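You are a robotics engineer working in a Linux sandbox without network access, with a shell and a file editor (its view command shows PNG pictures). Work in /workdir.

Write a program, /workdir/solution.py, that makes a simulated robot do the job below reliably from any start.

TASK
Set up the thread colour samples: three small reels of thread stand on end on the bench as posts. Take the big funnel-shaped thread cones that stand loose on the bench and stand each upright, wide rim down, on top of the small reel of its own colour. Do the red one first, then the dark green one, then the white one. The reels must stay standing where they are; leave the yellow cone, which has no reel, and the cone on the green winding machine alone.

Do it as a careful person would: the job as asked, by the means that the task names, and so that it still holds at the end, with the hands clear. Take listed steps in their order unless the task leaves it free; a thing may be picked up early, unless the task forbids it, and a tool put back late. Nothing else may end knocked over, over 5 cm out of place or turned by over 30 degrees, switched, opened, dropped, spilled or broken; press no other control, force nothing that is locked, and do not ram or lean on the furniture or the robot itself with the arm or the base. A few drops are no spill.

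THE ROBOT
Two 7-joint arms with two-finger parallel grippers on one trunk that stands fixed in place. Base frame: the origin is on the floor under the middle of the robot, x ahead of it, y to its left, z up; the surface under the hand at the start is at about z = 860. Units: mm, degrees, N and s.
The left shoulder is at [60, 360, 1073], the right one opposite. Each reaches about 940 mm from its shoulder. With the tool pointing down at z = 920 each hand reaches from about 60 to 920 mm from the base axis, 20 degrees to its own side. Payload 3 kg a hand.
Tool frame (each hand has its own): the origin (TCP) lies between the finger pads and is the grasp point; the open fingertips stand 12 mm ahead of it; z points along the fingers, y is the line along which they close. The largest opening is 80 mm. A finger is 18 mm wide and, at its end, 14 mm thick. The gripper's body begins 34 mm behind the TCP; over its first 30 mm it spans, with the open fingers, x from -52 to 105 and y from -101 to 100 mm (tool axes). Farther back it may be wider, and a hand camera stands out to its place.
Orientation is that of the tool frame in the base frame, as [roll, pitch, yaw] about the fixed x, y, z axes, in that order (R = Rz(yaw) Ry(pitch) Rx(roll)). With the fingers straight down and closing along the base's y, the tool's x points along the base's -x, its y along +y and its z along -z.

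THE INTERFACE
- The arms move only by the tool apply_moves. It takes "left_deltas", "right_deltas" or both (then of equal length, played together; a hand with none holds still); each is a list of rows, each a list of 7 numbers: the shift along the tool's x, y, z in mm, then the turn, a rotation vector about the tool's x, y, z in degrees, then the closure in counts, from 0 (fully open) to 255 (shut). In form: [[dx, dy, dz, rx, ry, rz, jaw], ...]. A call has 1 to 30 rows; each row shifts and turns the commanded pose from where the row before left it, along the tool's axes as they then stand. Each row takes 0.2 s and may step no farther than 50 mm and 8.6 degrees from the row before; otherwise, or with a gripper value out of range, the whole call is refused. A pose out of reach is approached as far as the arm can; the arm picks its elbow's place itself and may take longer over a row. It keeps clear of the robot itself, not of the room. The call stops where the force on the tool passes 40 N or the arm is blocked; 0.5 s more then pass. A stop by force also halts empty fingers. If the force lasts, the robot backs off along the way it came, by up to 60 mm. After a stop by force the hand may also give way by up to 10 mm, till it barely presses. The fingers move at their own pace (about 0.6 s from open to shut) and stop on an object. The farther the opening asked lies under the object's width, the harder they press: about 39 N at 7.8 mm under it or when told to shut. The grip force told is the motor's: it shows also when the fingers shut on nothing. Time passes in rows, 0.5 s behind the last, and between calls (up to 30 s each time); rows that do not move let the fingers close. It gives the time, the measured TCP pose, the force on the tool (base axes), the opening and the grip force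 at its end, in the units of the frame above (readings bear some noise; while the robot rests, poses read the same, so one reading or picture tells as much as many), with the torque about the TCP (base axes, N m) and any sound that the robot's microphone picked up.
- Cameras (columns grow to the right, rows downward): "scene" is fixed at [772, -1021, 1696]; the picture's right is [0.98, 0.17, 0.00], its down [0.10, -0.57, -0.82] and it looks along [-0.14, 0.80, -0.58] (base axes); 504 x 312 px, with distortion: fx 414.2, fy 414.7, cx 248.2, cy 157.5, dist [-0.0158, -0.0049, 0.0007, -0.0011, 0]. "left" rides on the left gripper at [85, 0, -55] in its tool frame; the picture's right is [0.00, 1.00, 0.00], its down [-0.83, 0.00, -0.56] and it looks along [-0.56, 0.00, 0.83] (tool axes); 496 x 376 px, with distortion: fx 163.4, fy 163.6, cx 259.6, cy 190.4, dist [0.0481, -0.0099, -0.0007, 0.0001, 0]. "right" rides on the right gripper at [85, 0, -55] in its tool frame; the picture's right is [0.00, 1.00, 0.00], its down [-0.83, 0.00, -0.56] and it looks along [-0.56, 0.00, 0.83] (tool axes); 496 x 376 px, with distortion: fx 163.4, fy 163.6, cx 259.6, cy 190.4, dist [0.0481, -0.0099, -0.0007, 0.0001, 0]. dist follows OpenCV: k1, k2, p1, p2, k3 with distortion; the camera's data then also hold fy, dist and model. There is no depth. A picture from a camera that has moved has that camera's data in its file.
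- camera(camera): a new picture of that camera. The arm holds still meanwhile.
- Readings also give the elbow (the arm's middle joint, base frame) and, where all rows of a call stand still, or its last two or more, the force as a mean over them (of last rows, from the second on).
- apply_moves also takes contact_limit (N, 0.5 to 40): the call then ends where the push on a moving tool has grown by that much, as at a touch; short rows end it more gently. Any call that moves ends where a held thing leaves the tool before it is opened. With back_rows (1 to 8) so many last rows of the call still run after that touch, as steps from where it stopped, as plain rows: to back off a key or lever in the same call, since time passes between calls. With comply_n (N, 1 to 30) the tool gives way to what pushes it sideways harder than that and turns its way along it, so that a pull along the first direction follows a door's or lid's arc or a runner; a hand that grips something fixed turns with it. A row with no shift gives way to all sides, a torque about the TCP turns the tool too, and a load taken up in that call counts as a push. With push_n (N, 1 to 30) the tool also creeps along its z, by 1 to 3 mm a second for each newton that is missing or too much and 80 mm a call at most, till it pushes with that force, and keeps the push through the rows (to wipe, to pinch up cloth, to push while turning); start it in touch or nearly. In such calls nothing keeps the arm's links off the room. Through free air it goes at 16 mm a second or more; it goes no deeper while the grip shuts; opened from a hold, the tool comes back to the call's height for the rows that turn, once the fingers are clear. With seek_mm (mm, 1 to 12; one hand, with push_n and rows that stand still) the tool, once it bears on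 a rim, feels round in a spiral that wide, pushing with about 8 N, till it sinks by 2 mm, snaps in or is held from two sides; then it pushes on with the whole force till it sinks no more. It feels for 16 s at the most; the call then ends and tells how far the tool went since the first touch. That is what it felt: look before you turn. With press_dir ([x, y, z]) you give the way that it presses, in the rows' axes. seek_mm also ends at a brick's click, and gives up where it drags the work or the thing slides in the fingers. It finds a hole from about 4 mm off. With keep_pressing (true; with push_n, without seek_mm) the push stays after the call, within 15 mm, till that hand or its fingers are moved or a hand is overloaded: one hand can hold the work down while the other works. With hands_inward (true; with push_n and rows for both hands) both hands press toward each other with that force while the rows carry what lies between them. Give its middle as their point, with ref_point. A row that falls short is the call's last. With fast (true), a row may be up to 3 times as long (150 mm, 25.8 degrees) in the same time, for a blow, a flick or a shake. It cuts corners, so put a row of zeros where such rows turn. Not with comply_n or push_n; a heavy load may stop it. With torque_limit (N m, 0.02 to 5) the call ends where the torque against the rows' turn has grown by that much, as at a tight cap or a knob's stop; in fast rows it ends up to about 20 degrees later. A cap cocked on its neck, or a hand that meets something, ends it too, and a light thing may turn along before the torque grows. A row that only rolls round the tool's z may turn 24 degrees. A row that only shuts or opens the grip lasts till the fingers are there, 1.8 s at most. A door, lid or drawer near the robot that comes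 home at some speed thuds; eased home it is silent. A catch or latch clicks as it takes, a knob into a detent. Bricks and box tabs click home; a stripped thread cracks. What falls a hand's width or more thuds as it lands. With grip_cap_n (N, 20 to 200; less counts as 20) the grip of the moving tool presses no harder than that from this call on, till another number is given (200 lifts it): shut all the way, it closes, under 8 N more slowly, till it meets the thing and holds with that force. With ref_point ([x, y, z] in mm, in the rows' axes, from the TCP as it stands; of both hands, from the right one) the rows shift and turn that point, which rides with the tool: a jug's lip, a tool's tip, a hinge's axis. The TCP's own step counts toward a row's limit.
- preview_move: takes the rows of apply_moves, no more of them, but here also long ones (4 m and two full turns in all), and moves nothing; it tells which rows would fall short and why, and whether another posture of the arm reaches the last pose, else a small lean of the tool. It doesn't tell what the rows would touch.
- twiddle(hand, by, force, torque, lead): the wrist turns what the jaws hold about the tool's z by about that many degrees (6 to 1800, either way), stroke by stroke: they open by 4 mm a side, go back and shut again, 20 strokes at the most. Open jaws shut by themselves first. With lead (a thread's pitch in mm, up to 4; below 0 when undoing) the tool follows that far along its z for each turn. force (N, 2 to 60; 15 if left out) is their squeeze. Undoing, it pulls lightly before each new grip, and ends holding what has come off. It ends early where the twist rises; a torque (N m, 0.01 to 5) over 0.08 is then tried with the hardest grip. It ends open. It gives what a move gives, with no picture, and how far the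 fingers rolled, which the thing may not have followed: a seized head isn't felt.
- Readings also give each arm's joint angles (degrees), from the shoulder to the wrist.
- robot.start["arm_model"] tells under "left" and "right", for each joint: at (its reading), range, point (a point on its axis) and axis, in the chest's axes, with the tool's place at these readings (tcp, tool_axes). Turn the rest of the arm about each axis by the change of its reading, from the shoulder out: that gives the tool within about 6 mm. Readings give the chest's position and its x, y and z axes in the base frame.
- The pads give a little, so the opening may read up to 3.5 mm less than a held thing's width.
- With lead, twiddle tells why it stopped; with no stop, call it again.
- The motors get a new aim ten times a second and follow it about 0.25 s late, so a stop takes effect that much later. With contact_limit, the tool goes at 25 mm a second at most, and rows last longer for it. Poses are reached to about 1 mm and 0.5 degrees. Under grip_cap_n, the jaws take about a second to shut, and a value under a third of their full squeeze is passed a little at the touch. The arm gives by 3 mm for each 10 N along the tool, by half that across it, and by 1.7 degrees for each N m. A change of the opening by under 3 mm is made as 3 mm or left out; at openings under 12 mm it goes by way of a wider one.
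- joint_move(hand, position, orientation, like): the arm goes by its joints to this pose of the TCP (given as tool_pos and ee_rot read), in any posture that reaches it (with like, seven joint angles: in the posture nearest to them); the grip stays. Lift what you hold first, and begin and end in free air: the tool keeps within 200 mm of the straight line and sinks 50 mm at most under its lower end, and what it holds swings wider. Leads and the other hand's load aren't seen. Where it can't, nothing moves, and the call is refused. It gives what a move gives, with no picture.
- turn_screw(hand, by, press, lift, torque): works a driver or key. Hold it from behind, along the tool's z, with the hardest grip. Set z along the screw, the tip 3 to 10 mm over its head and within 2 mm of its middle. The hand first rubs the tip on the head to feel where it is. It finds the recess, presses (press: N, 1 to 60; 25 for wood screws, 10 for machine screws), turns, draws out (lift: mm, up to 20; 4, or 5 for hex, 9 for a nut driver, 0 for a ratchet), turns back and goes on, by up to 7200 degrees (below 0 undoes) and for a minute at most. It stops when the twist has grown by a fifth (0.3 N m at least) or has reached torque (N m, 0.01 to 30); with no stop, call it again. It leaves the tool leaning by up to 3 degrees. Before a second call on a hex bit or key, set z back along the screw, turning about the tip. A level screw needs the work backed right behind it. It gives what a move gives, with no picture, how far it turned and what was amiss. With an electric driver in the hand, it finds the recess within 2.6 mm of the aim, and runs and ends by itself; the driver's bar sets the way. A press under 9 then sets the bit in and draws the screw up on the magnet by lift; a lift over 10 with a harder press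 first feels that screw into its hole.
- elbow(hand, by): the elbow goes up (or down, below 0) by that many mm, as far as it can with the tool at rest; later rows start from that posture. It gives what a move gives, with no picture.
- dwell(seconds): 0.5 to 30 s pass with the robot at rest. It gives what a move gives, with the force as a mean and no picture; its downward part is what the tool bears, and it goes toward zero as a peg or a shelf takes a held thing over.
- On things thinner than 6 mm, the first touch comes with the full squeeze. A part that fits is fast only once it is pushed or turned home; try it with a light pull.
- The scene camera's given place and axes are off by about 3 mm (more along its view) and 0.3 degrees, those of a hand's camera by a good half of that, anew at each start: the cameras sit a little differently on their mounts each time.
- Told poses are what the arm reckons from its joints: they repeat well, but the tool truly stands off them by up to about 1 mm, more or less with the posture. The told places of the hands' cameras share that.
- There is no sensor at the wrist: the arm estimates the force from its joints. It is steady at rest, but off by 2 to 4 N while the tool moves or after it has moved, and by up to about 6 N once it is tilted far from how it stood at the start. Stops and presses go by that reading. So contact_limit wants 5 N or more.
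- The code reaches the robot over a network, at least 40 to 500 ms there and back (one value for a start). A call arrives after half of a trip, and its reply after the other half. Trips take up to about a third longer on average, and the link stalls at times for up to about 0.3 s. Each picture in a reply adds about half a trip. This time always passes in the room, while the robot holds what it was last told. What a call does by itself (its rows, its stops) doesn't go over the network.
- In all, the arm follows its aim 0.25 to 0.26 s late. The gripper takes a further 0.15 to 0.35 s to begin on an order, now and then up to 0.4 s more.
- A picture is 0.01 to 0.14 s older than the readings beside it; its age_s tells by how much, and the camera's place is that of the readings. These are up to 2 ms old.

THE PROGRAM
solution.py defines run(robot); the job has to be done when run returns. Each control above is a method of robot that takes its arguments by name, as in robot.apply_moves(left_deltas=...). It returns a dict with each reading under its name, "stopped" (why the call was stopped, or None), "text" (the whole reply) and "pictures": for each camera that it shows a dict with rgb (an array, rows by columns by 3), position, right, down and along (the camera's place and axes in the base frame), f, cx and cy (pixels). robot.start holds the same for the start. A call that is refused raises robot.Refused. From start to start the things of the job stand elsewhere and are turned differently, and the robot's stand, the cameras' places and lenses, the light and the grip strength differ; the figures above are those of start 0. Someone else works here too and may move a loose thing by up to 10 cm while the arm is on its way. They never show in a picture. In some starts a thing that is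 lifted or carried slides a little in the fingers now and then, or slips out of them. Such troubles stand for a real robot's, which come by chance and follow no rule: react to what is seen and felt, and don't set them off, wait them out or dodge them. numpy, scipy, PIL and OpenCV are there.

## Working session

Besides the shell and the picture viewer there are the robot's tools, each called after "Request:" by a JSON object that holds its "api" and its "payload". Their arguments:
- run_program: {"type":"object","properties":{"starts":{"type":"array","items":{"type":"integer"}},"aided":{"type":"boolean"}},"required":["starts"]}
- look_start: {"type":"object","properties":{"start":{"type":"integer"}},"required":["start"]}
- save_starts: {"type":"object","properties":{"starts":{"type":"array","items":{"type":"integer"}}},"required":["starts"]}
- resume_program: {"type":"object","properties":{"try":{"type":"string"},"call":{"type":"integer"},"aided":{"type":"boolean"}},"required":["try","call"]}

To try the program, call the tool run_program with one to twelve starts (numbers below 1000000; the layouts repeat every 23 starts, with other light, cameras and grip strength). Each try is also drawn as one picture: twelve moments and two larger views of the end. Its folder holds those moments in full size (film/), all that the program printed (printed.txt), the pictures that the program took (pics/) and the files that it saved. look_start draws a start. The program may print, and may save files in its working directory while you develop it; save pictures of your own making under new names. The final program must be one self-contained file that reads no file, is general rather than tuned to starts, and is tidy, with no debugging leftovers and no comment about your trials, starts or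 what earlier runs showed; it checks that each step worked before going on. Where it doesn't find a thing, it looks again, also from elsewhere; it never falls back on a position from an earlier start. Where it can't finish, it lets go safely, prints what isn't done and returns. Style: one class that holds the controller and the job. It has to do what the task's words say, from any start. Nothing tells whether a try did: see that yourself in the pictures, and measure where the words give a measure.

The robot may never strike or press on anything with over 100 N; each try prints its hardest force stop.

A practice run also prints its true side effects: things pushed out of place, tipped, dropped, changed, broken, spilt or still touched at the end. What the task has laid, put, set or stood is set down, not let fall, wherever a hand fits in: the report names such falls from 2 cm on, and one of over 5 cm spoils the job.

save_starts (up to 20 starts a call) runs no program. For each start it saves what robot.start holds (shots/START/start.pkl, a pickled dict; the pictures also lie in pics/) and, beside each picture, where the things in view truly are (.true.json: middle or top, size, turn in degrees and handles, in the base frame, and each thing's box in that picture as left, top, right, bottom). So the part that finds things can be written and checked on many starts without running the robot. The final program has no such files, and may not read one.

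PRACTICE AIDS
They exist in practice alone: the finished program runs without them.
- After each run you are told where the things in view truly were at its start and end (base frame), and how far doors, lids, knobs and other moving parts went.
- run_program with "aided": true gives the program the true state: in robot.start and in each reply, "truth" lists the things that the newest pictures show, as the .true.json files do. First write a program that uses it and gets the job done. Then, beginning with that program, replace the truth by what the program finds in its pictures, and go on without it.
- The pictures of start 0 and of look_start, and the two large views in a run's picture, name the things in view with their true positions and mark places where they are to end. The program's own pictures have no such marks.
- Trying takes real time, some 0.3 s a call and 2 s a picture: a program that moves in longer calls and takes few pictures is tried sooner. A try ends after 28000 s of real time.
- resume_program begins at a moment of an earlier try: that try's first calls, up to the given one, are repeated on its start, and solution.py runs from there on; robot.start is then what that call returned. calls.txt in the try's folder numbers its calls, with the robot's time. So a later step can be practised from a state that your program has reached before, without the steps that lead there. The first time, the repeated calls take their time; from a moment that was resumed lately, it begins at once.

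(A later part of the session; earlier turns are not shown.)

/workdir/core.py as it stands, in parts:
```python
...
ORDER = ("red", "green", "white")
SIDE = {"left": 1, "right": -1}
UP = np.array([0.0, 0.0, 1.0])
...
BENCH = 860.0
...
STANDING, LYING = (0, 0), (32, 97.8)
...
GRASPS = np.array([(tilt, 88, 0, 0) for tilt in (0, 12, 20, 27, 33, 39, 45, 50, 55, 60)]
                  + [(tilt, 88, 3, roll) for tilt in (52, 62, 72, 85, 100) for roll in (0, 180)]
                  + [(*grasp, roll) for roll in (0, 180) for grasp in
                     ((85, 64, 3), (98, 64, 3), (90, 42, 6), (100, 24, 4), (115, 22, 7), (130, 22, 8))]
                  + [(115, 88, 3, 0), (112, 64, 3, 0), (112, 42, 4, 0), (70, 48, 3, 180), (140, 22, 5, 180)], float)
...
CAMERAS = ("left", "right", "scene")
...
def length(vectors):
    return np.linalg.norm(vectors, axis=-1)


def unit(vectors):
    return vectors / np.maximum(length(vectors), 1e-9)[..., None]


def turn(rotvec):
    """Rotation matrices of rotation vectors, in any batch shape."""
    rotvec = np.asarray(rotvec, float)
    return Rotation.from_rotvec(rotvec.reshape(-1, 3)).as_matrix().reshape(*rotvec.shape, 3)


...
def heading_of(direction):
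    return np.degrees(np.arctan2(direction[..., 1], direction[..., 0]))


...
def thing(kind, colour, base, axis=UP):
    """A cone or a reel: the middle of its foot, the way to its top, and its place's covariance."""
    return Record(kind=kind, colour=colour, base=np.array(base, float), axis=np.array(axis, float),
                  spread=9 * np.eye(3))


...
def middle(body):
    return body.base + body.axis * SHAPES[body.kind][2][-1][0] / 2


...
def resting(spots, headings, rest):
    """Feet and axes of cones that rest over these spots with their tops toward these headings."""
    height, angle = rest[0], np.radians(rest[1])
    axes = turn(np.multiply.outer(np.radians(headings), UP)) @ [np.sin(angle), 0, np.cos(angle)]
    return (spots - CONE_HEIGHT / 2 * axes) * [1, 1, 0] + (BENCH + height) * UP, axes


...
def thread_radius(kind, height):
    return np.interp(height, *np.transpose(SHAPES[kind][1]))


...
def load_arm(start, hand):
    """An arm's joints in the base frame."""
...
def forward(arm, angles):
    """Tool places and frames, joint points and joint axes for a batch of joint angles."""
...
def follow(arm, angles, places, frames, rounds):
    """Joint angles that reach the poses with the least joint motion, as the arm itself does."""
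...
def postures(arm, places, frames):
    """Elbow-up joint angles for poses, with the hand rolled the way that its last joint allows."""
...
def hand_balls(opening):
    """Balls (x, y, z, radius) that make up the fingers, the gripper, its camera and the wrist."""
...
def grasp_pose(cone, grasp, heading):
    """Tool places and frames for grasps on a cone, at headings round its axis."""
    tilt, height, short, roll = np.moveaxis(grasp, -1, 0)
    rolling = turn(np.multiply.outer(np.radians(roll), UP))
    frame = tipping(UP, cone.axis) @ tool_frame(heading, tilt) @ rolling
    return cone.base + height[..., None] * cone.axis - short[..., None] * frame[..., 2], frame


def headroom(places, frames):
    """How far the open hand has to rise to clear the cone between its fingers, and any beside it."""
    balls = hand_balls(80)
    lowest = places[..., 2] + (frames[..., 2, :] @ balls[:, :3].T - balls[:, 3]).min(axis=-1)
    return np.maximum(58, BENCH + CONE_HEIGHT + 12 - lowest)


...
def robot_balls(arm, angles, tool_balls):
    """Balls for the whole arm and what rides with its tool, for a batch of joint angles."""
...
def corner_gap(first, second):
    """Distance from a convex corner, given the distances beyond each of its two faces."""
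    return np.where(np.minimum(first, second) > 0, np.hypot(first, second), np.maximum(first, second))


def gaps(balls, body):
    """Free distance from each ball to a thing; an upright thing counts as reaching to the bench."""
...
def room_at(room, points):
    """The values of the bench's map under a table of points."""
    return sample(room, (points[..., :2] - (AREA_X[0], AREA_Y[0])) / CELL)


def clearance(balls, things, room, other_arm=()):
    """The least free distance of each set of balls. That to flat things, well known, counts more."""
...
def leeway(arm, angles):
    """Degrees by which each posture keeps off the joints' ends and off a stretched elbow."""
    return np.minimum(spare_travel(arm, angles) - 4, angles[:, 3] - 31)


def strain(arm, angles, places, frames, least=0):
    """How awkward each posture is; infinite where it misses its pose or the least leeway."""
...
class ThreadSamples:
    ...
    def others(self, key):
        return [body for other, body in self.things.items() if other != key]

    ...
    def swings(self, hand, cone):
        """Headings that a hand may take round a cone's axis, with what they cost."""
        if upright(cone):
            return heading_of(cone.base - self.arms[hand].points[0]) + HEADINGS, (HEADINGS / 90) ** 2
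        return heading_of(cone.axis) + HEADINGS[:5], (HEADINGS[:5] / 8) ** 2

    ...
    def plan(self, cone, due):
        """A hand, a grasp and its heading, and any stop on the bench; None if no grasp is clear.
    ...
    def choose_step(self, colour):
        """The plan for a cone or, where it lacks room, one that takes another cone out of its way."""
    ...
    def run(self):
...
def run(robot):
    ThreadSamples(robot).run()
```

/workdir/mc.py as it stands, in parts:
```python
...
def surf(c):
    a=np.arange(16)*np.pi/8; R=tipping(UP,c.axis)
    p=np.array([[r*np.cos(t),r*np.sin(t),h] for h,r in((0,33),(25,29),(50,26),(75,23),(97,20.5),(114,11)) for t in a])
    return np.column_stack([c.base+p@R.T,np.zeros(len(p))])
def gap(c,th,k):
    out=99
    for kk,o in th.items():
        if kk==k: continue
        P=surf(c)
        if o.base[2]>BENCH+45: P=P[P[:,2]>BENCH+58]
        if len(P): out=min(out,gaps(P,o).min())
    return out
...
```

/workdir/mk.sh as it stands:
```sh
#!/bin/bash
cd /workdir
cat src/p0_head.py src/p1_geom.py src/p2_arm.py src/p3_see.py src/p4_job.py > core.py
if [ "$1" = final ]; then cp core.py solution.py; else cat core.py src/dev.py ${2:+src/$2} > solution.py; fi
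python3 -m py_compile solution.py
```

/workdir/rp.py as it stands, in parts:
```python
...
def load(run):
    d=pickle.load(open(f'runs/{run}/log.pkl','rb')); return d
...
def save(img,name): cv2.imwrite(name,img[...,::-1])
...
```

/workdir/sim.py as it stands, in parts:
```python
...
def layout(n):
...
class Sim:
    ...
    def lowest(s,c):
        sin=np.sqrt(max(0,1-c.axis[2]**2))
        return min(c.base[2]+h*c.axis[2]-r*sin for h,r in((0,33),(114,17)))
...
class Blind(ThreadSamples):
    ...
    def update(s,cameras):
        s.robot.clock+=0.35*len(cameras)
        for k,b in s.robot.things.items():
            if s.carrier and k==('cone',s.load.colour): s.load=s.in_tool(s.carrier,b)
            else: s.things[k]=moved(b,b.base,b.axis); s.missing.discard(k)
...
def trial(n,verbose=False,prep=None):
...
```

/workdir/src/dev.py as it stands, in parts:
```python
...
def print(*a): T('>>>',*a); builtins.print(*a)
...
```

Request:
{"api": "run_program", "payload": {"starts": [1003,1008,2,1005], "aided": true}}

```text
start 1003: the program ran to its end; ended at 123 s after 96 calls; force stops 0; side effects: none; picture: runs/014_start1003/film.png
truly, at the start (base frame, mm): thread cone middle [589.0, -151.0, 917.0], turned 106.0 degrees; reel of thread middle [791.0, 155.0, 890.0], turned -21.0 degrees; thread cone middle [696.0, -176.0, 917.0], turned 96.0 degrees; reel of thread middle [583.0, 60.0, 890.0], turned -12.0 degrees; thread cone middle [707.0, 136.0, 917.0], turned 22.0 degrees; reel of thread middle [897.0, 32.0, 890.0], turned -59.0 degrees; coated screen middle [750.0, 370.0, 871.0], turned -90.0 degrees; bare screen middle [750.0, -400.0, 871.0], turned -90.0 degrees
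truly, at the end (base frame, mm): thread cone middle [794.0, 158.0, 977.0], turned 122.0 degrees; reel of thread middle [791.0, 155.0, 890.0], turned -21.0 degrees; thread cone middle [583.0, 60.0, 977.0], turned 95.0 degrees; reel of thread middle [583.0, 60.0, 890.0], turned -12.0 degrees; thread cone middle [900.0, 31.0, 977.0], turned 54.0 degrees; reel of thread middle [897.0, 32.0, 890.0], turned -59.0 degrees; coated screen middle [750.0, 370.0, 871.0], turned -90.0 degrees; bare screen middle [750.0, -400.0, 871.0], turned -90.0 degrees; thread cone middle [960.0, 118.0, 917.0], turned 180.0 degrees
The red cone: the cone slipped out of the fingers (force).
The white cone: the cone slipped out of the fingers (force).
All three cones stand on their reels.
cpu 14.2 clock 122.9

start 1008: the program ran to its end; ended at 120 s after 86 calls; force stops 0; side effects: none; picture: runs/014_start1008/film.png
truly, at the start (base frame, mm): thread cone middle [766.0, 67.0, 917.0], turned 13.0 degrees; reel of thread middle [861.0, 125.0, 890.0], turned 58.0 degrees; thread cone middle [664.0, -172.0, 917.0], turned -134.0 degrees; reel of thread middle [856.0, -25.0, 890.0], turned 67.0 degrees; thread cone middle [607.0, 43.0, 917.0], turned 46.0 degrees; reel of thread middle [821.0, -152.0, 890.0], turned -149.0 degrees
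truly, at the end (base frame, mm): thread cone middle [862.0, 126.0, 977.0], turned 17.0 degrees; reel of thread middle [861.0, 125.0, 890.0], turned 58.0 degrees; thread cone middle [854.0, -26.0, 977.0], turned -134.0 degrees; reel of thread middle [856.0, -25.0, 890.0], turned 67.0 degrees; thread cone middle [822.0, -148.0, 977.0], turned 42.0 degrees; reel of thread middle [821.0, -152.0, 890.0], turned -149.0 degrees; coated screen middle [800.0, 370.0, 871.0], turned -90.0 degrees; bare screen middle [800.0, -400.0, 871.0], turned -90.0 degrees
truly, parts that move: exposure unit power switch slides from 0 (shut) to 16 (open) mm: -0 at the start, -0 to -0 on the way, -0 at the end
The red cone: the cone slipped out of the fingers (force).
All three cones stand on their reels.
cpu 11.4 clock 119.0

start 2: the program ran to its end; ended at 199 s after 118 calls; force stops 0; side effects: thread cone tipped; picture: runs/014_start2/film.png
truly, at the start (base frame, mm): thread cone middle [918.0, -27.0, 917.0], turned -168.0 degrees; reel of thread middle [896.0, 148.0, 890.0], turned -52.0 degrees; thread cone middle [687.0, -182.0, 917.0], turned -79.0 degrees; reel of thread middle [834.0, 23.0, 890.0], turned 70.0 degrees; thread cone middle [652.0, -34.0, 917.0], turned 110.0 degrees; reel of thread middle [877.0, -121.0, 890.0], turned 95.0 degrees; coated screen middle [800.0, 370.0, 871.0], turned -90.0 degrees
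truly, at the end (base frame, mm): thread cone middle [894.0, 150.0, 977.0], turned -167.0 degrees; reel of thread middle [896.0, 148.0, 890.0], turned -52.0 degrees; thread cone middle [685.0, 113.0, 884.0], turned 138.0 degrees; reel of thread middle [834.0, 23.0, 890.0], turned 70.0 degrees; thread cone middle [652.0, -34.0, 917.0], turned 110.0 degrees; reel of thread middle [877.0, -121.0, 890.0], turned 95.0 degrees; coated screen middle [800.0, 370.0, 871.0], turned -90.0 degrees; bare screen middle [800.0, -400.0, 871.0], turned -90.0 degrees
P 3s r r [45] via [790. 170.] up
STOP 101.2 stopped in row 5 (right hand): the held thing left the tool; the commanded pose 
The green cone: the cone slipped out of the fingers.
STOP 128.7 stopped in row 3 (left hand): the held thing left the tool; the commanded pose i
The green cone: the cone slipped out of the fingers.
P 132s g LYING l [100  24   4 180] via [670.  67.] lying
P 169s g LYING l [62 88  3  0]
STOP 185.3 stopped in row 3 (left hand): the held thing left the tool; the commanded pose i
The green cone: the cone slipped out of the fingers.
Not done: the green cone, the white cone.
cpu 26.5 clock 198.2

start 1005: the program ran to its end; ended at 135 s after 79 calls; force stops 0; side effects: none; picture: runs/014_start1005/film.png
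truly, at the start (base frame, mm): thread cone middle [821.0, 116.0, 917.0], turned -141.0 degrees; reel of thread middle [885.0, 14.0, 890.0], turned -139.0 degrees; thread cone middle [610.0, -141.0, 917.0], turned -3.0 degrees; reel of thread middle [626.0, -42.0, 890.0], turned 143.0 degrees; thread cone middle [678.0, 159.0, 917.0], turned 135.0 degrees; reel of thread middle [693.0, -98.0, 890.0], turned 96.0 degrees; coated screen middle [800.0, 420.0, 871.0], turned -90.0 degrees; bare screen middle [800.0, -350.0, 871.0], turned -90.0 degrees
truly, at the end (base frame, mm): thread cone middle [885.0, 14.0, 977.0], turned -175.0 degrees; reel of thread middle [885.0, 14.0, 890.0], turned -139.0 degrees; thread cone middle [626.0, -40.0, 977.0], turned 5.0 degrees; reel of thread middle [626.0, -42.0, 890.0], turned 143.0 degrees; thread cone middle [695.0, -97.0, 977.0], turned -163.0 degrees; reel of thread middle [692.0, -98.0, 890.0], turned 96.0 degrees; bare screen middle [800.0, -350.0, 871.0], turned -90.0 degrees; coated screen middle [800.0, 420.0, 871.0], turned -90.0 degrees
All three cones stand on their reels.
cpu 13.3 clock 133.6
```

```bash
cd /workdir && for s in 1003 1008 2 1005; do echo == $s; grep -B3 -A4 "slipped" runs/014_start$s/trace.txt | sed 's/ F\[[^]]*\]//; s/stopped in row/st/; s/ (left hand)//; s/ (right hand)//; s/ q\[[^]]*\]//; s/: the held.* G/ G/' | grep -v "w80.0\|w79.9"| cut -c1-130; done; grep -o " w[34][0-9.]* .* G.*" runs/014_start1005/trace.txt | sed 's/F\[.*G/G/' | uniq | tr '\n' ';'
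```

```text
== 1003
    17.6 l rows  1 [589.0, -150.9, 947.8] [-179.9, 20.1, 136.1] w44.3  G20.4
    18.6 l rows  2 [589.6, -151.4, 963.0] [-179.9, 20.1, 136.1] w44.3  G20.6
    23.7 l rows 14 [754.3, 44.4, 963.3] [-179.4, 20.1, 148.9] w40.3  G4.7
>>> The red cone: the cone slipped out of the fingers (force).
LOOK3 l/r/s 0.6s cr(0,-1,0) 0.92/3.0 cg(-1,-1,0) 0.97/3.0 cy(6,1,0) 0.99/3.0 cw(1,3,0) 0.94/2.5 rr(1,1,0) 0.85/1.4 rg(3,-1,0) 0.94
PLAN P 27s r l [12] -24.499075826033067 0.10859773899999947
--
    86.3 l rows  1 [705.3, 137.8, 947.9] [180.0, 38.9, 141.0] w45.4  G21.4
    87.6 l rows  1 [705.3, 137.8, 947.9] [180.0, 38.9, 141.0] w45.4  G13.2
    88.6 l rows  2 [705.4, 137.6, 962.6] [180.0, 38.9, 140.9] w41.4  G4.6
>>> The white cone: the cone slipped out of the fingers (force).
LOOK16 l/r/s 1.1s cr(2,2,0) 0.95/2.7 cg(0,-1,0) 0.98/1.0 cy(7,1,0) 0.99/2.0 cw(-1,2,0) 0.89/3.0 rr(0,2,0) 0.83/1.4 rg(-0,-0,0) 0.9
PLAN P 91s w l [45] -38.9618183233028 0.11499613099999983
== 1008
    18.0 l rows  1 [762.5, 68.7, 948.4] [-179.7, 20.1, 157.5] w43.2  G36.2
    19.4 l rows  1 [762.5, 68.7, 948.4] [-179.7, 20.1, 157.5] w43.5  G23.1
    20.5 l rows  2 [762.5, 68.7, 964.2] [-179.7, 20.1, 157.5] w44.0  G0.0
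>>> The red cone: the cone slipped out of the fingers (force).
    21.6 l rows  1 [762.8, 69.2, 962.7] [-179.7, 20.2, 157.5] w79.6  G0.1
    23.3 l rows  5 [762.0, 68.1, 1020.8] [-179.7, 20.2, 157.5] w79.6  G0.1
LOOK3 l/r/s 0.6s cr(-1,-0,0) 0.92/3.0 cg(0,-2,0) 0.97/2.2 cy(2,2,0) 0.98/3.0 cw(-0,-1,0) 0.90/1.9 rr(1,1,0) 0.88/1.9 rg(1,-1,0) 0.
PLAN P 23s r l [27] -22.599601511909945 0.11798144899999974
== 2
    97.3 r rows  1 [621.6, -176.8, 948.3] [179.9, 27.1, -162.1] w44.0  G35.1
    98.5 r rows  2 [621.7, -177.2, 962.6] [179.9, 27.1, -162.1] w44.0  G34.9
   101.2 r rows 11 [717.2, -157.8, 962.2] [179.2, 26.5, -173.1] w34.4 st 5 G0.0
>>> The green cone: the cone slipped out of the fingers.
   102.9 r rows  1 [717.2, -157.8, 962.2] [179.2, 26.4, -173.1] w79.6  G0.0
   104.6 r rows  5 [717.1, -158.1, 1020.9] [179.2, 26.4, -173.1] w79.6  G0.0
LOOK14 l/r/s 0.5s cr(-1,-0,0) 0.96/2.7 cg(1,1,0) 0.99/2.9 cy(1,-0,0) 0.98/2.2 cw(0,-1,0) 0.93/2.7 rr(-0,1,0) 0.90/1.3 rg(-1,-0,0) 
PLAN P 105s g l [20] -41.19128027667377 0.12037427899999997
--
   123.2 l rows  2 [665.1, -171.1, 963.0] [-179.6, 19.9, 138.6] w44.8  G34.9
   127.3 l rows 10 [758.1, 19.1, 963.1] [-179.8, 20.3, 162.7] w44.8  G34.7
   128.7 l rows  3 [758.6, 18.3, 1031.6] [179.8, 19.6, 162.1] w38.8 st 3 G0.0
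>>> The green cone: the cone slipped out of the fingers.
LOOK17 l/r/s 0.8s cr(-1,1,0) 0.97/2.7 cg(0,3,0)t98/97 0.47/3.0 cy(2,-0,0) 0.97/3.0 cw(-1,-2,0) 0.93/2.2 rr(0,1,0) 0.90/0.8 rg(-0,-
PLAN P 132s g LYING l [100  24   4 180] via [670.  67.] lying 63.027757732726386 5.043359858999999
--
   183.0 l rows  1 [699.6, 149.8, 882.5] [-180.0, -35.8, -111.7] w44.0  G35.0
   183.9 l rows  1 [699.6, 149.8, 882.5] [-180.0, -35.8, -111.7] w44.0  G34.9
   185.3 l rows  3 [699.5, 149.9, 912.5] [179.6, -35.6, -111.3] w38.4 st 3 G0.5
>>> The green cone: the cone slipped out of the fingers.
   186.9 l rows  1 [699.6, 149.9, 912.5] [179.7, -35.7, -111.4] w79.8  G0.0
   189.4 l rows  8 [699.5, 149.8, 999.1] [179.7, -35.6, -111.4] w79.8  G0.1
LOOK26 l/r/s 1.5s cr(-0,-1,0) 0.96/1.8 cg(2,2,0)t98/97 0.30/2.0 cy(3,-1,0) 0.96/2.1 cw(-1,-1,0) 0.92/3.0 rr~0.85/0.5 rg(1,-1,0) 0.
   195.8 l rows 14 [600.1, 164.7, 1170.7] [179.9, 10.0, 164.8] w79.8  G0.0
== 1005
 w45.1 G29.4; w45.1 G28.7; w45.1 G29.1; w45.1 G28.5; w43.4 G23.8; w43.4 G17.2; w43.4 G17.5; w43.4 G16.7; w43.4 G17.4; w44.8 G28.6; w44.8 G27.9; w44.8 G28.2; w44.8 G27.8; w44.8 G28.3; w44.8 G27.9; w44.8 G28.4; w44.8 G28.1; w44.4 G29.3; w44.4 G29.1; w44.4 G28.5; w44.4 G28.8; w44.4 G28.6; w44.4 G29.6; w44.4 G29.5; w44.4 G28.5; w44.4 G29.0;
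```

```bash
cd /workdir && export OMP_NUM_THREADS=1 OPENBLAS_NUM_THREADS=1 && ./mk.sh && cat > dg.py <<'E'
import pickle,sys,numpy as np
from sim import *
def state(run,i=-1):
    d=pickle.load(open(f'runs/{run}/log.pkl','rb')); e=d['log'][i]
    n=int(run.split('start')[1])%23; start,_=layout(n)
    things={k:thing(*k,v['base'],v['axis']) for k,v in e['things'].items()}
    sim=Sim(start,things); job=Blind(sim); job.update(CAMERAS); return job
def why(job,cone,grasps,top=8):
    rows=[]; key=('cone',cone.colour)
    for hand in SIDE:
        arm=job.arms[hand]; sw,_=job.swings(hand,cone)
        P,F=grasp_pose(cone,grasps[:,None],sw); P=P.reshape(-1,3); F=F.reshape(-1,3,3)
        q=postures(arm,P,F); B=robot_balls(arm,q,hand_balls(80)); free=clearance(B,job.others(key),job.room)
        ab=P+np.outer(headroom(P,F),UP); q2=follow(arm,q,ab,F,5)
        ok=(length(forward(arm,q)[0]-P)<2); lw=np.where(ok,leeway(arm,q),-99); lw2=np.where(length(forward(arm,q2)[0]-ab)<2,leeway(arm,q2),-99)
        for i in range(len(P)):
            g={(o.kind[0]+o.colour[0]):gaps(B[i],o) for o in job.others(key)}; k=min(g,key=lambda k:g[k].min())
            rows.append((min(free[i]-2,lw[i],lw2[i]),hand[0],grasps[i//len(sw)].tolist(),round(sw[i%len(sw)]),round(free[i],1),k,round(g[k].min()),int(g[k].argmin()),round(lw[i]),round(lw2[i]),q[i].round().astype(int).tolist()))
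    for r in sorted(rows,key=lambda r:-r[0])[:top]: print(*r[1:])
if __name__=='__main__':
    job=state('012_start1007'); why(job,job.things['cone','red'],GRASPS[:10]); print(); why(job,job.things['cone','red'],GRASPS[10:],4)
    print(); job=state('012_start1008'); why(job,job.things['cone','green'],GRASPS)
E
python3 dg.py
```

```text
l [0.0, 88.0, 0.0, 0.0] -20 24.8 cw 25 13 -99 -99 [20, 60, 0, 45, 0, 68, 0]
l [0.0, 88.0, 0.0, 0.0] -14 19.5 cw 19 13 -99 -99 [20, 60, 0, 45, 0, 68, 6]
l [0.0, 88.0, 0.0, 0.0] -26 29.3 cw 29 12 -99 -99 [20, 60, 0, 45, 0, 68, -6]
l [0.0, 88.0, 0.0, 0.0] -8 14.2 cw 14 5 -99 -99 [20, 60, 0, 45, 0, 68, 12]
l [0.0, 88.0, 0.0, 0.0] -32 26.2 cw 26 22 -99 -99 [20, 60, 0, 45, 0, 68, -12]
l [0.0, 88.0, 0.0, 0.0] 0 7.2 cw 7 5 -99 -99 [20, 60, 0, 45, 0, 68, 20]
l [0.0, 88.0, 0.0, 0.0] -40 19.3 cw 19 22 -99 -99 [20, 60, 0, 45, 0, 68, -20]
l [0.0, 88.0, 0.0, 0.0] 10 -0.6 cw -1 5 -99 -99 [20, 60, 0, 45, 0, 68, 30]

l [52.0, 88.0, 3.0, 0.0] -20 1.2 cw 1 37 -99 -99 [20, 85, 0, 19, 0, 24, 0]
l [52.0, 88.0, 3.0, 0.0] -14 4.2 cw 4 37 -99 -99 [21, 85, -6, 19, -2, 25, 12]
l [52.0, 88.0, 3.0, 0.0] -26 -0.5 cw 0 37 -99 -99 [19, 85, 6, 19, 2, 25, -12]
l [52.0, 88.0, 3.0, 0.0] -8 8.9 cw 9 37 -99 -99 [22, 85, -12, 18, -4, 27, 23]

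r [130.0, 22.0, 8.0, 0.0] -28 -1.7 rg -2 3 23 29 [36, 48, -17, 82, -25, 31, 92]
r [130.0, 22.0, 8.0, 180.0] -28 -1.7 rg -2 0 47 50 [36, 48, -17, 82, -26, 31, -88]
r [115.0, 22.0, 7.0, 180.0] -28 -1.8 rg -2 1 47 44 [26, 48, -6, 78, -10, 37, -106]
r [115.0, 22.0, 7.0, 0.0] -28 -1.8 rg -2 4 41 44 [26, 48, -6, 78, -10, 37, 74]
r [140.0, 22.0, 5.0, 180.0] -28 -2.4 rg -2 2 44 51 [43, 51, -25, 82, -36, 31, -75]
r [112.0, 42.0, 4.0, 0.0] -28 -2.4 rg -2 5 42 38 [23, 51, -4, 73, -7, 40, 69]
l [130.0, 22.0, 8.0, 0.0] -28 -2.8 cw -3 30 34 34 [33, 59, -4, 65, -4, 22, -10]
l [130.0, 22.0, 8.0, 180.0] -28 -2.8 cw -3 30 15 14 [33, 59, -4, 65, -4, 22, -190]
```

```bash
cd /workdir && export OMP_NUM_THREADS=1 OPENBLAS_NUM_THREADS=1 && python3 - <<'E'
from dg import *
from scipy.optimize import minimize
d=pickle.load(open('runs/012_start1007/log.pkl','rb')); st=d['start']
for hand in SIDE:
    arm=load_arm(st,hand); print(arm.points.round(),arm.low,arm.high)
    r=minimize(lambda q:-length(forward(arm,q[None])[0][0]-arm.points[0]),[0,80,0,30,0,20,0.]); print(-r.fun,r.x.round(), length(np.array([981,30,960])-arm.points[0]))
    t,f,_,_=forward(arm,r.x[None]); print(unit(t[0]-arm.points[0])*100, f[0][:,2]*100)
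print(st['text'][:300])
E
```

```text
[[  60.  360. 1073.]
 [  60.  360. 1073.]
 [   1.  374. 1383.]
 [  77.  345. 1399.]
 [ 440.  207. 1456.]
 [ 440.  207. 1456.]
 [ 522.  176. 1349.]] [-164.  -99. -164.    6. -164.  -33. -209.] [164.  99. 164. 174. 164. 179. 119.]
944.3836546514966 [ -22.  113. -111.   27.    0.   11.  -39.] 984.5703565068369
[ 77.2  56.  -30.2] [ 54.6  83.  -11.4]
[[  60. -360. 1073.]
 [  60. -360. 1073.]
 [  -9. -379. 1381.]
 [  65. -347. 1399.]
 [ 425. -190. 1402.]
 [ 425. -190. 1402.]
 [ 505. -155. 1295.]] [-164.  -99. -164.    6. -164.  -33. -209.] [164.  99. 164. 174. 164. 179. 119.]
944.219358100038 [ 12.  64.  89.  27.  -0.  11. 157.] 1006.6219674296801
[79.9 42.9 42.2] [57.3 74.7 33.6]
clock: 0.0
left_tool_pos: [522.3, 175.9, 1249.7]
left_ee_rot: [-180.0, 0.1, 179.9]
left_force: [0.0, 0.0, 0.0]
left_moment: [0.0, 0.0, 0.0]
left_gripper_width: 80.0
left_grasp_force: 0.0
left_joint angles: [13.8, -11.1, 7.0, 104.7, 1.3, 86.2, 20.6]
left_elbow: [77.1, 346.0, 1399.2]
right_tool_pos: [
```

```bash
cd /workdir && export OMP_NUM_THREADS=1 OPENBLAS_NUM_THREADS=1 && cat > gen.py <<'E'
from mc import *
import mc
out=[]
for n in range(23):
    states={}; J=[]
    def prep(sim,job):
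        J.append(job)
        def slip(s,k,c):
            if s.lowest(c)>BENCH+55 and k not in states: states[k]=(copy.deepcopy(s.things),c.base.copy())
            return False
        sim.slip=slip
    trial(n,False,prep); job=J[0]; rng=np.random.default_rng(n)
    for k,(things,base) in states.items():
        ok=lambda f: gap(f,things,k)>0 and (room_at(job.room,surf(f)[None])>0).all()
        for rep in range(5):
            for _ in range(50):
                h0=rng.uniform(0,360); far=57+rng.uniform(10,50); found=None
                for dh in sorted(range(-60,61,2),key=abs):
                    h=h0+dh; d=np.array([np.cos(np.radians(h)),np.sin(np.radians(h)),0])
                    f=thing(*k,*resting(base+d*far,h,LYING))
                    if ok(f): found=f; break
                if found: break
            if not found: continue
            apex=f.base+240*f.axis; a=rng.normal(0,15)
            for _ in range(int(abs(a)*2)):
                R=turn(np.radians(0.5*np.sign(a))*UP); g=thing(*k,apex+R@(f.base-apex),R@f.axis)
                if not ok(g): break
                f=g
            th=copy.deepcopy(things); th[k]=f; out.append((n,k,th))
pickle.dump(out,open('fallen.pkl','wb')); print(len(out))
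E
time python3 gen.py
cat > fz.py <<'E'
from sim import *
import core
S=pickle.load(open('fallen.pkl','rb')); JOBS={}
def getjob(n,th):
    if n not in JOBS: start,_=layout(n); JOBS[n]=Blind(Sim(start,th))
    j=JOBS[n]; j.things=dict(th); j.missing=set(); return j
def margin(job,cone,G,swing=(0,6,-6,12,-12),skip=lambda o:False):
    """G rows: tilt,h,short,roll,opening -> best clearance per grasp"""
    key=('cone',cone.colour); best=np.full(len(G),-99.); oth=[o for o in job.others(key) if not skip(o)]
    sw=heading_of(cone.axis)+np.array(swing)
    for hand in SIDE:
        arm=job.arms[hand]
        for w in np.unique(G[:,4]):
            I=np.flatnonzero(G[:,4]==w)
            P,F=grasp_pose(cone,G[I,None,:4],sw); P=P.reshape(-1,3); F=F.reshape(-1,3,3)
            q=postures(arm,P,F); free=clearance(robot_balls(arm,q,hand_balls(w)),oth,job.room)
            ab=P+np.outer(headroom(P,F),UP)
            st=np.maximum(strain(arm,q,P,F),strain(arm,follow(arm,q,ab,F,5),ab,F))
            best[I]=np.maximum(best[I],np.where(np.isfinite(st),free,-99).reshape(len(I),-1).max(1))
    return best
def withw(G,w): return np.column_stack([G,np.broadcast_to(w,len(G))])
if __name__=='__main__':
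    G=GRASPS[10:]; narrow=np.round(2*thread_radius('cone',G[:,1]-9)+10)
    R=[]
    for n,k,th in S:
        j=getjob(n,th); c=th[k]; mv=lambda o:o.kind=='cone' and o.colour!='yellow'
        R.append([margin(j,c,withw(G,80)).max(),margin(j,c,withw(G,70)).max(),margin(j,c,withw(G,narrow)).max(),margin(j,c,withw(G,narrow),skip=mv).max(),margin(j,c,withw(G,narrow),skip=lambda o:True).max()])
    R=np.array(R); np.save('v/R.npy',R); print((R>2).mean(0).round(3).tolist(),(R>5).mean(0).round(3).tolist())
E
time python3 fz.py
```

```text
345
[0.814, 0.826, 0.838, 0.887, 0.948] [0.791, 0.8, 0.806, 0.861, 0.945]
real	2m52.355s
user	2m51.415s
sys	0m0.124s

real	1m24.849s
user	1m24.545s
sys	0m0.152s
```

```bash
cd /workdir && export OMP_NUM_THREADS=1 OPENBLAS_NUM_THREADS=1 && cat > fz2.py <<'E'
from fz import *
R=np.load('v/R.npy'); bad=np.flatnonzero(R[:,0]<=4)
G=np.array([(t,h,s,r) for t in(35,45,55,65,75,85,95,105,115,130,145,160) for h in(16,28,42,56,72,88,102) for s in(3,9) for r in(0,180)],float)
def bodygap(G):
    c=thing('cone','red',[0,0,0]); P,F=grasp_pose(c,G,np.zeros(len(G))); hb=hand_balls(80)[6:]
    B=np.dstack([P[:,None]+hb[:,:3]@np.swapaxes(F,1,2),np.broadcast_to(hb[:,3],(len(G),len(hb)))])
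    c.axis=np.array([0,0,1.]); off=B[...,:3]; h=off[...,2]; aside=length(off[...,:2])-np.interp(h,(0,6,97,106,114),(33,31,20.5,12,11))
    return (corner_gap(aside,np.maximum(h-114,-h))-B[...,3]).min(1)
G=G[bodygap(G)>-1]; G=withw(G,np.round((2*thread_radius('cone',G[:,1]-9)+10)/4)*4)
half=int(sys.argv[1]); out={}
for i in bad[half::2]:
    n,k,th=S[i]; j=getjob(n,th); out[i]=[margin(j,th[k],G,sw) for sw in((0,10,-10),(20,-20,32,-32))]
pickle.dump((G,out),open(f'v/fz2_{half}.pkl','wb')); print(len(G))
E
time (python3 fz2.py 0 & python3 fz2.py 1; wait); python3 - <<'E'
from fz import *
R=np.load('v/R.npy'); G,a=pickle.load(open('v/fz2_0.pkl','rb')); a.update(pickle.load(open('v/fz2_1.pkl','rb'))[1])
I=sorted(a); M=np.array([a[i] for i in I]); print(len(I),'small swing',(M[:,0].max(1)>3).sum(),'any',(M.max((1,2))>3).sum(), 'short3',(M[:,:,G[:,2]==3].max((1,2))>3).sum())
ok=M.max(1)>3; left=np.ones(len(I),bool)
while (ok[left]).any():
    g=ok[left].sum(0).argmax(); print(G[g].astype(int).tolist(),ok[left][:,g].sum(),end='; '); left&=~ok[:,g]
print()
for i in np.array(I)[left]:
    n,k,th=S[i]; c=th[k]; print(i,n,k[1][0],middle(c)[:2].round().astype(int).tolist(),round(heading_of(c.axis)),R[i,2:].round().astype(int).tolist(),end=' | ')
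E
```

```text
197
197
70 small swing 22 any 38 short3 23
[105, 16, 9, 180, 72] 11; [95, 88, 9, 0, 56] 7; [145, 16, 9, 180, 72] 4; [105, 56, 9, 0, 64] 3; [65, 16, 3, 180, 72] 2; [75, 102, 9, 180, 52] 2; [115, 42, 9, 0, 64] 2; [130, 88, 9, 0, 56] 2; [85, 16, 9, 0, 72] 1; [105, 102, 9, 0, 52] 1; [115, 16, 9, 180, 72] 1; [115, 28, 9, 0, 68] 1; [115, 72, 9, 0, 60] 1; 
3 0 r [882, 34] -9 [-12, -12, 67] | 31 2 r [943, 14] 45 [-99, -99, -99] | 32 2 r [911, 15] 72 [-99, -99, -99] | 69 4 g [861, -110] -49 [-14, -14, 67] | 78 5 r [872, 213] 10 [-9, -9, 14] | 93 6 r [805, 96] 55 [-6, 15, 67] | 112 7 g [948, 66] 62 [-99, -99, -99] | 114 7 g [968, -51] -30 [-99, -99, -99] | 133 8 w [903, -42] 7 [-14, 12, 67] | 147 9 w [1001, -51] 47 [-99, -99, -99] | 148 9 w [994, -51] 91 [-99, -99, -99] | 149 9 w [984, -190] -93 [-99, -99, -99] | 162 10 w [848, -59] 52 [-5, 7, 66] | 176 11 w [612, 81] 69 [-14, 12, 67] | 192 12 w [947, -37] 55 [-99, -99, -99] | 220 14 w [803, 93] -29 [-9, 16, 67] | 228 15 r [935, -98] 16 [-14, -14, 67] | 255 17 r [850, 2] -59 [-11, -11, 66] | 265 17 w [902, -296] -13 [-1, 4, 14] | 269 17 w [881, -281] -31 [-4, -3, 35] | 270 18 r [874, 157] 131 [-20, 32, 37] | 271 18 r [1036, 83] 41 [-99, -99, -99] | 273 18 r [1017, 70] 46 [-99, -99, -99] | 274 18 r [977, -26] -28 [-99, -99, -99] | 275 18 g [999, -86] 2 [-99, -99, -99] | 294 19 g [840, -72] -42 [-12, -12, 67] | 310 20 w [893, -123] 62 [-14, -14, 58] | 312 20 w [921, -232] -44 [-18, -18, 47] | 314 20 w [920, -229] -42 [-21, -21, 54] | 329 21 w [940, -164] -44 [-27, 13, 32] | 332 22 r [843, 96] -84 [-14, 4, 67] | 344 22 w [830, -62] 5 [-13, -1, 67] | 
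real	0m15.983s
user	0m29.559s
sys	0m0.733s
```

```bash
cd /workdir && export OMP_NUM_THREADS=1 OPENBLAS_NUM_THREADS=1 && cat > mv.py <<'E'
from mc import *
half=int(sys.argv[1]); tot=0; far=0; bad=[]
for n in range(half,23,2):
    start,things=layout(n); job=Blind(Sim(start,things)); rng=np.random.default_rng(n)
    for i,col in enumerate(ORDER):
        k=('cone',col); th=copy.deepcopy(things)
        for c in ORDER[:i]: th['cone',c]=thing('cone',c,th['reel',c].base+60*UP)
        for rep in range(8):
            for _ in range(50):
                a=rng.uniform(0,6.283); f=thing(*k,things[k].base+rng.uniform(55,100)*np.array([np.cos(a),np.sin(a),0]))
                if gap(f,th,k)>5 and (room_at(job.room,surf(f)[None])>0).all(): break
            else: continue
            job.things=dict(th); job.things[k]=f; job.missing=set(); job.seated=set(ORDER[:i]); job.hemmed=None; tot+=1
            reach=min(length(f.base+88*UP-a.points[0]) for a in job.arms.values())
            if reach>950: far+=1; continue
            if job.plan(f,True) is None:
                try: s=job.choose_step(col); s='room:'+s.cone.colour
                except RuntimeError: s='NONE'
                bad.append((n,col[0],f.base[:2].round().tolist(),round(reach),round(gap(f,th,k)),s))
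print(tot,far,bad)
E
time (python3 mv.py 0 & python3 mv.py 1; wait)
```

```text
264 0 []
288 4 [(2, 'r', [940.0, 26.0], 949, 9, 'NONE'), (8, 'g', [933.0, 12.0], 948, 62, 'room:red')]
real	0m44.196s
user	1m22.330s
sys	0m0.132s
```

```bash
cd /workdir && export OMP_NUM_THREADS=1 OPENBLAS_NUM_THREADS=1 && cat > fz3.py <<'E'
from fz import *
def bodygap(G):
    c=thing('cone','red',[0,0,0]); P,F=grasp_pose(c,G[:,:4],np.zeros(len(G))); hb=hand_balls(80)[6:]
    off=P[:,None]+hb[:,:3]@np.swapaxes(F,1,2); h=off[...,2]; aside=length(off[...,:2])-np.interp(h,(0,6,97,106,114),(33,31,20.5,12,11))
    return (corner_gap(aside,np.maximum(h-114,-h))-hb[:,3]).min(1)
nar=lambda G: withw(G,np.round((2*thread_radius('cone',G[:,1]-9)+11)/2)*2)
SW=(0,6,-6,12,-12,20,-20,30,-30)
G0=nar(GRASPS[10:])
G=np.array([(t,h,8,r) for t in(50,65,75,85,95,105,115,130,145) for h in(16,28,42,56,72,88) for r in(0,180)],float)
G=nar(G[bodygap(G)>0]); G=np.vstack([G0,G])
if __name__=='__main__':
    half=int(sys.argv[1])
    pickle.dump({i:margin(getjob(S[i][0],S[i][2]),S[i][2][S[i][1]],G,SW) for i in range(half,len(S),2)},open(f'v/fz3_{half}.pkl','wb'))
E
time (python3 fz3.py 0 & python3 fz3.py 1; wait); python3 - <<'E'
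from fz3 import *
a=pickle.load(open('v/fz3_0.pkl','rb')); a.update(pickle.load(open('v/fz3_1.pkl','rb'))); M=np.array([a[i] for i in range(len(S))])
val=lambda m: np.clip(m-2,0,1)*0.7+np.clip(m-2,0,10)*0.03
n0=len(G0); print('old set',(M[:,:n0].max(1)>2).mean(),'all',(M.max(1)>2).mean())
print([(G0[g,:4].astype(int).tolist(),round(bodygap(G0[g:g+1])[0]),int((M[:,g]>2).sum())) for g in range(n0)])
cur=M[:,:10].max(1); print((cur>2).mean())
for _ in range(18):
    gain=(val(np.maximum(M,cur[:,None]))-val(cur)[:,None]).sum(0)*np.where(np.arange(len(G))<n0,1.3,1); g=gain.argmax(); cur=np.maximum(cur,M[:,g])
    print(G[g].astype(int).tolist(),'old' if g<n0 else '',round(gain[g],1),round((cur>2).mean(),3),round(bodygap(G[g:g+1])[0]))
E
```

```text
old set 0.8521739130434782 all 0.9014492753623189
[([52, 88, 3, 0], 12, 107), ([52, 88, 3, 180], 12, 0), ([62, 88, 3, 0], 16, 117), ([62, 88, 3, 180], 16, 0), ([72, 88, 3, 0], 19, 140), ([72, 88, 3, 180], 18, 111), ([85, 88, 3, 0], 13, 155), ([85, 88, 3, 180], 10, 160), ([100, 88, 3, 0], 7, 169), ([100, 88, 3, 180], -3, 178), ([85, 64, 3, 0], 10, 157), ([98, 64, 3, 0], 8, 168), ([90, 42, 6, 0], 10, 197), ([100, 24, 4, 0], 4, 201), ([115, 22, 7, 0], 0, 165), ([130, 22, 8, 0], 0, 124), ([85, 64, 3, 180], 7, 168), ([98, 64, 3, 180], -4, 180), ([90, 42, 6, 180], 2, 200), ([100, 24, 4, 180], 4, 202), ([115, 22, 7, 180], 0, 193), ([130, 22, 8, 180], 0, 150), ([115, 88, 3, 0], 3, 163), ([112, 64, 3, 0], 3, 166), ([112, 42, 4, 0], 2, 187), ([70, 48, 3, 180], 7, 126), ([140, 22, 5, 180], 1, 127)]
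0.5652173913043478
[115, 22, 7, 180, 72] old 92.0 0.768 0
[90, 42, 6, 180, 66] old 19.0 0.806 2
[130, 16, 8, 180, 72]  10.3 0.838 5
[112, 42, 4, 0, 66] old 5.8 0.852 2
[115, 72, 8, 0, 60]  5.5 0.867 7
[75, 16, 8, 180, 72]  3.0 0.875 9
[95, 16, 8, 0, 72]  2.1 0.881 8
[145, 16, 8, 180, 72]  2.0 0.887 12
[115, 56, 8, 0, 64]  1.4 0.893 5
[95, 88, 8, 0, 56]  1.0 0.896 17
[115, 28, 8, 0, 70]  0.9 0.899 1
[95, 72, 8, 0, 60]  0.6 0.899 15
[130, 22, 8, 0, 72] old 0.5 0.899 0
[105, 16, 8, 0, 72]  0.3 0.899 4
[85, 88, 8, 180, 56]  0.3 0.899 15
[105, 42, 8, 0, 66]  0.3 0.899 8
[105, 88, 8, 0, 56]  0.3 0.901 9
[140, 22, 5, 180, 72] old 0.2 0.901 1
real	0m38.680s
user	1m16.008s
sys	0m0.504s
```

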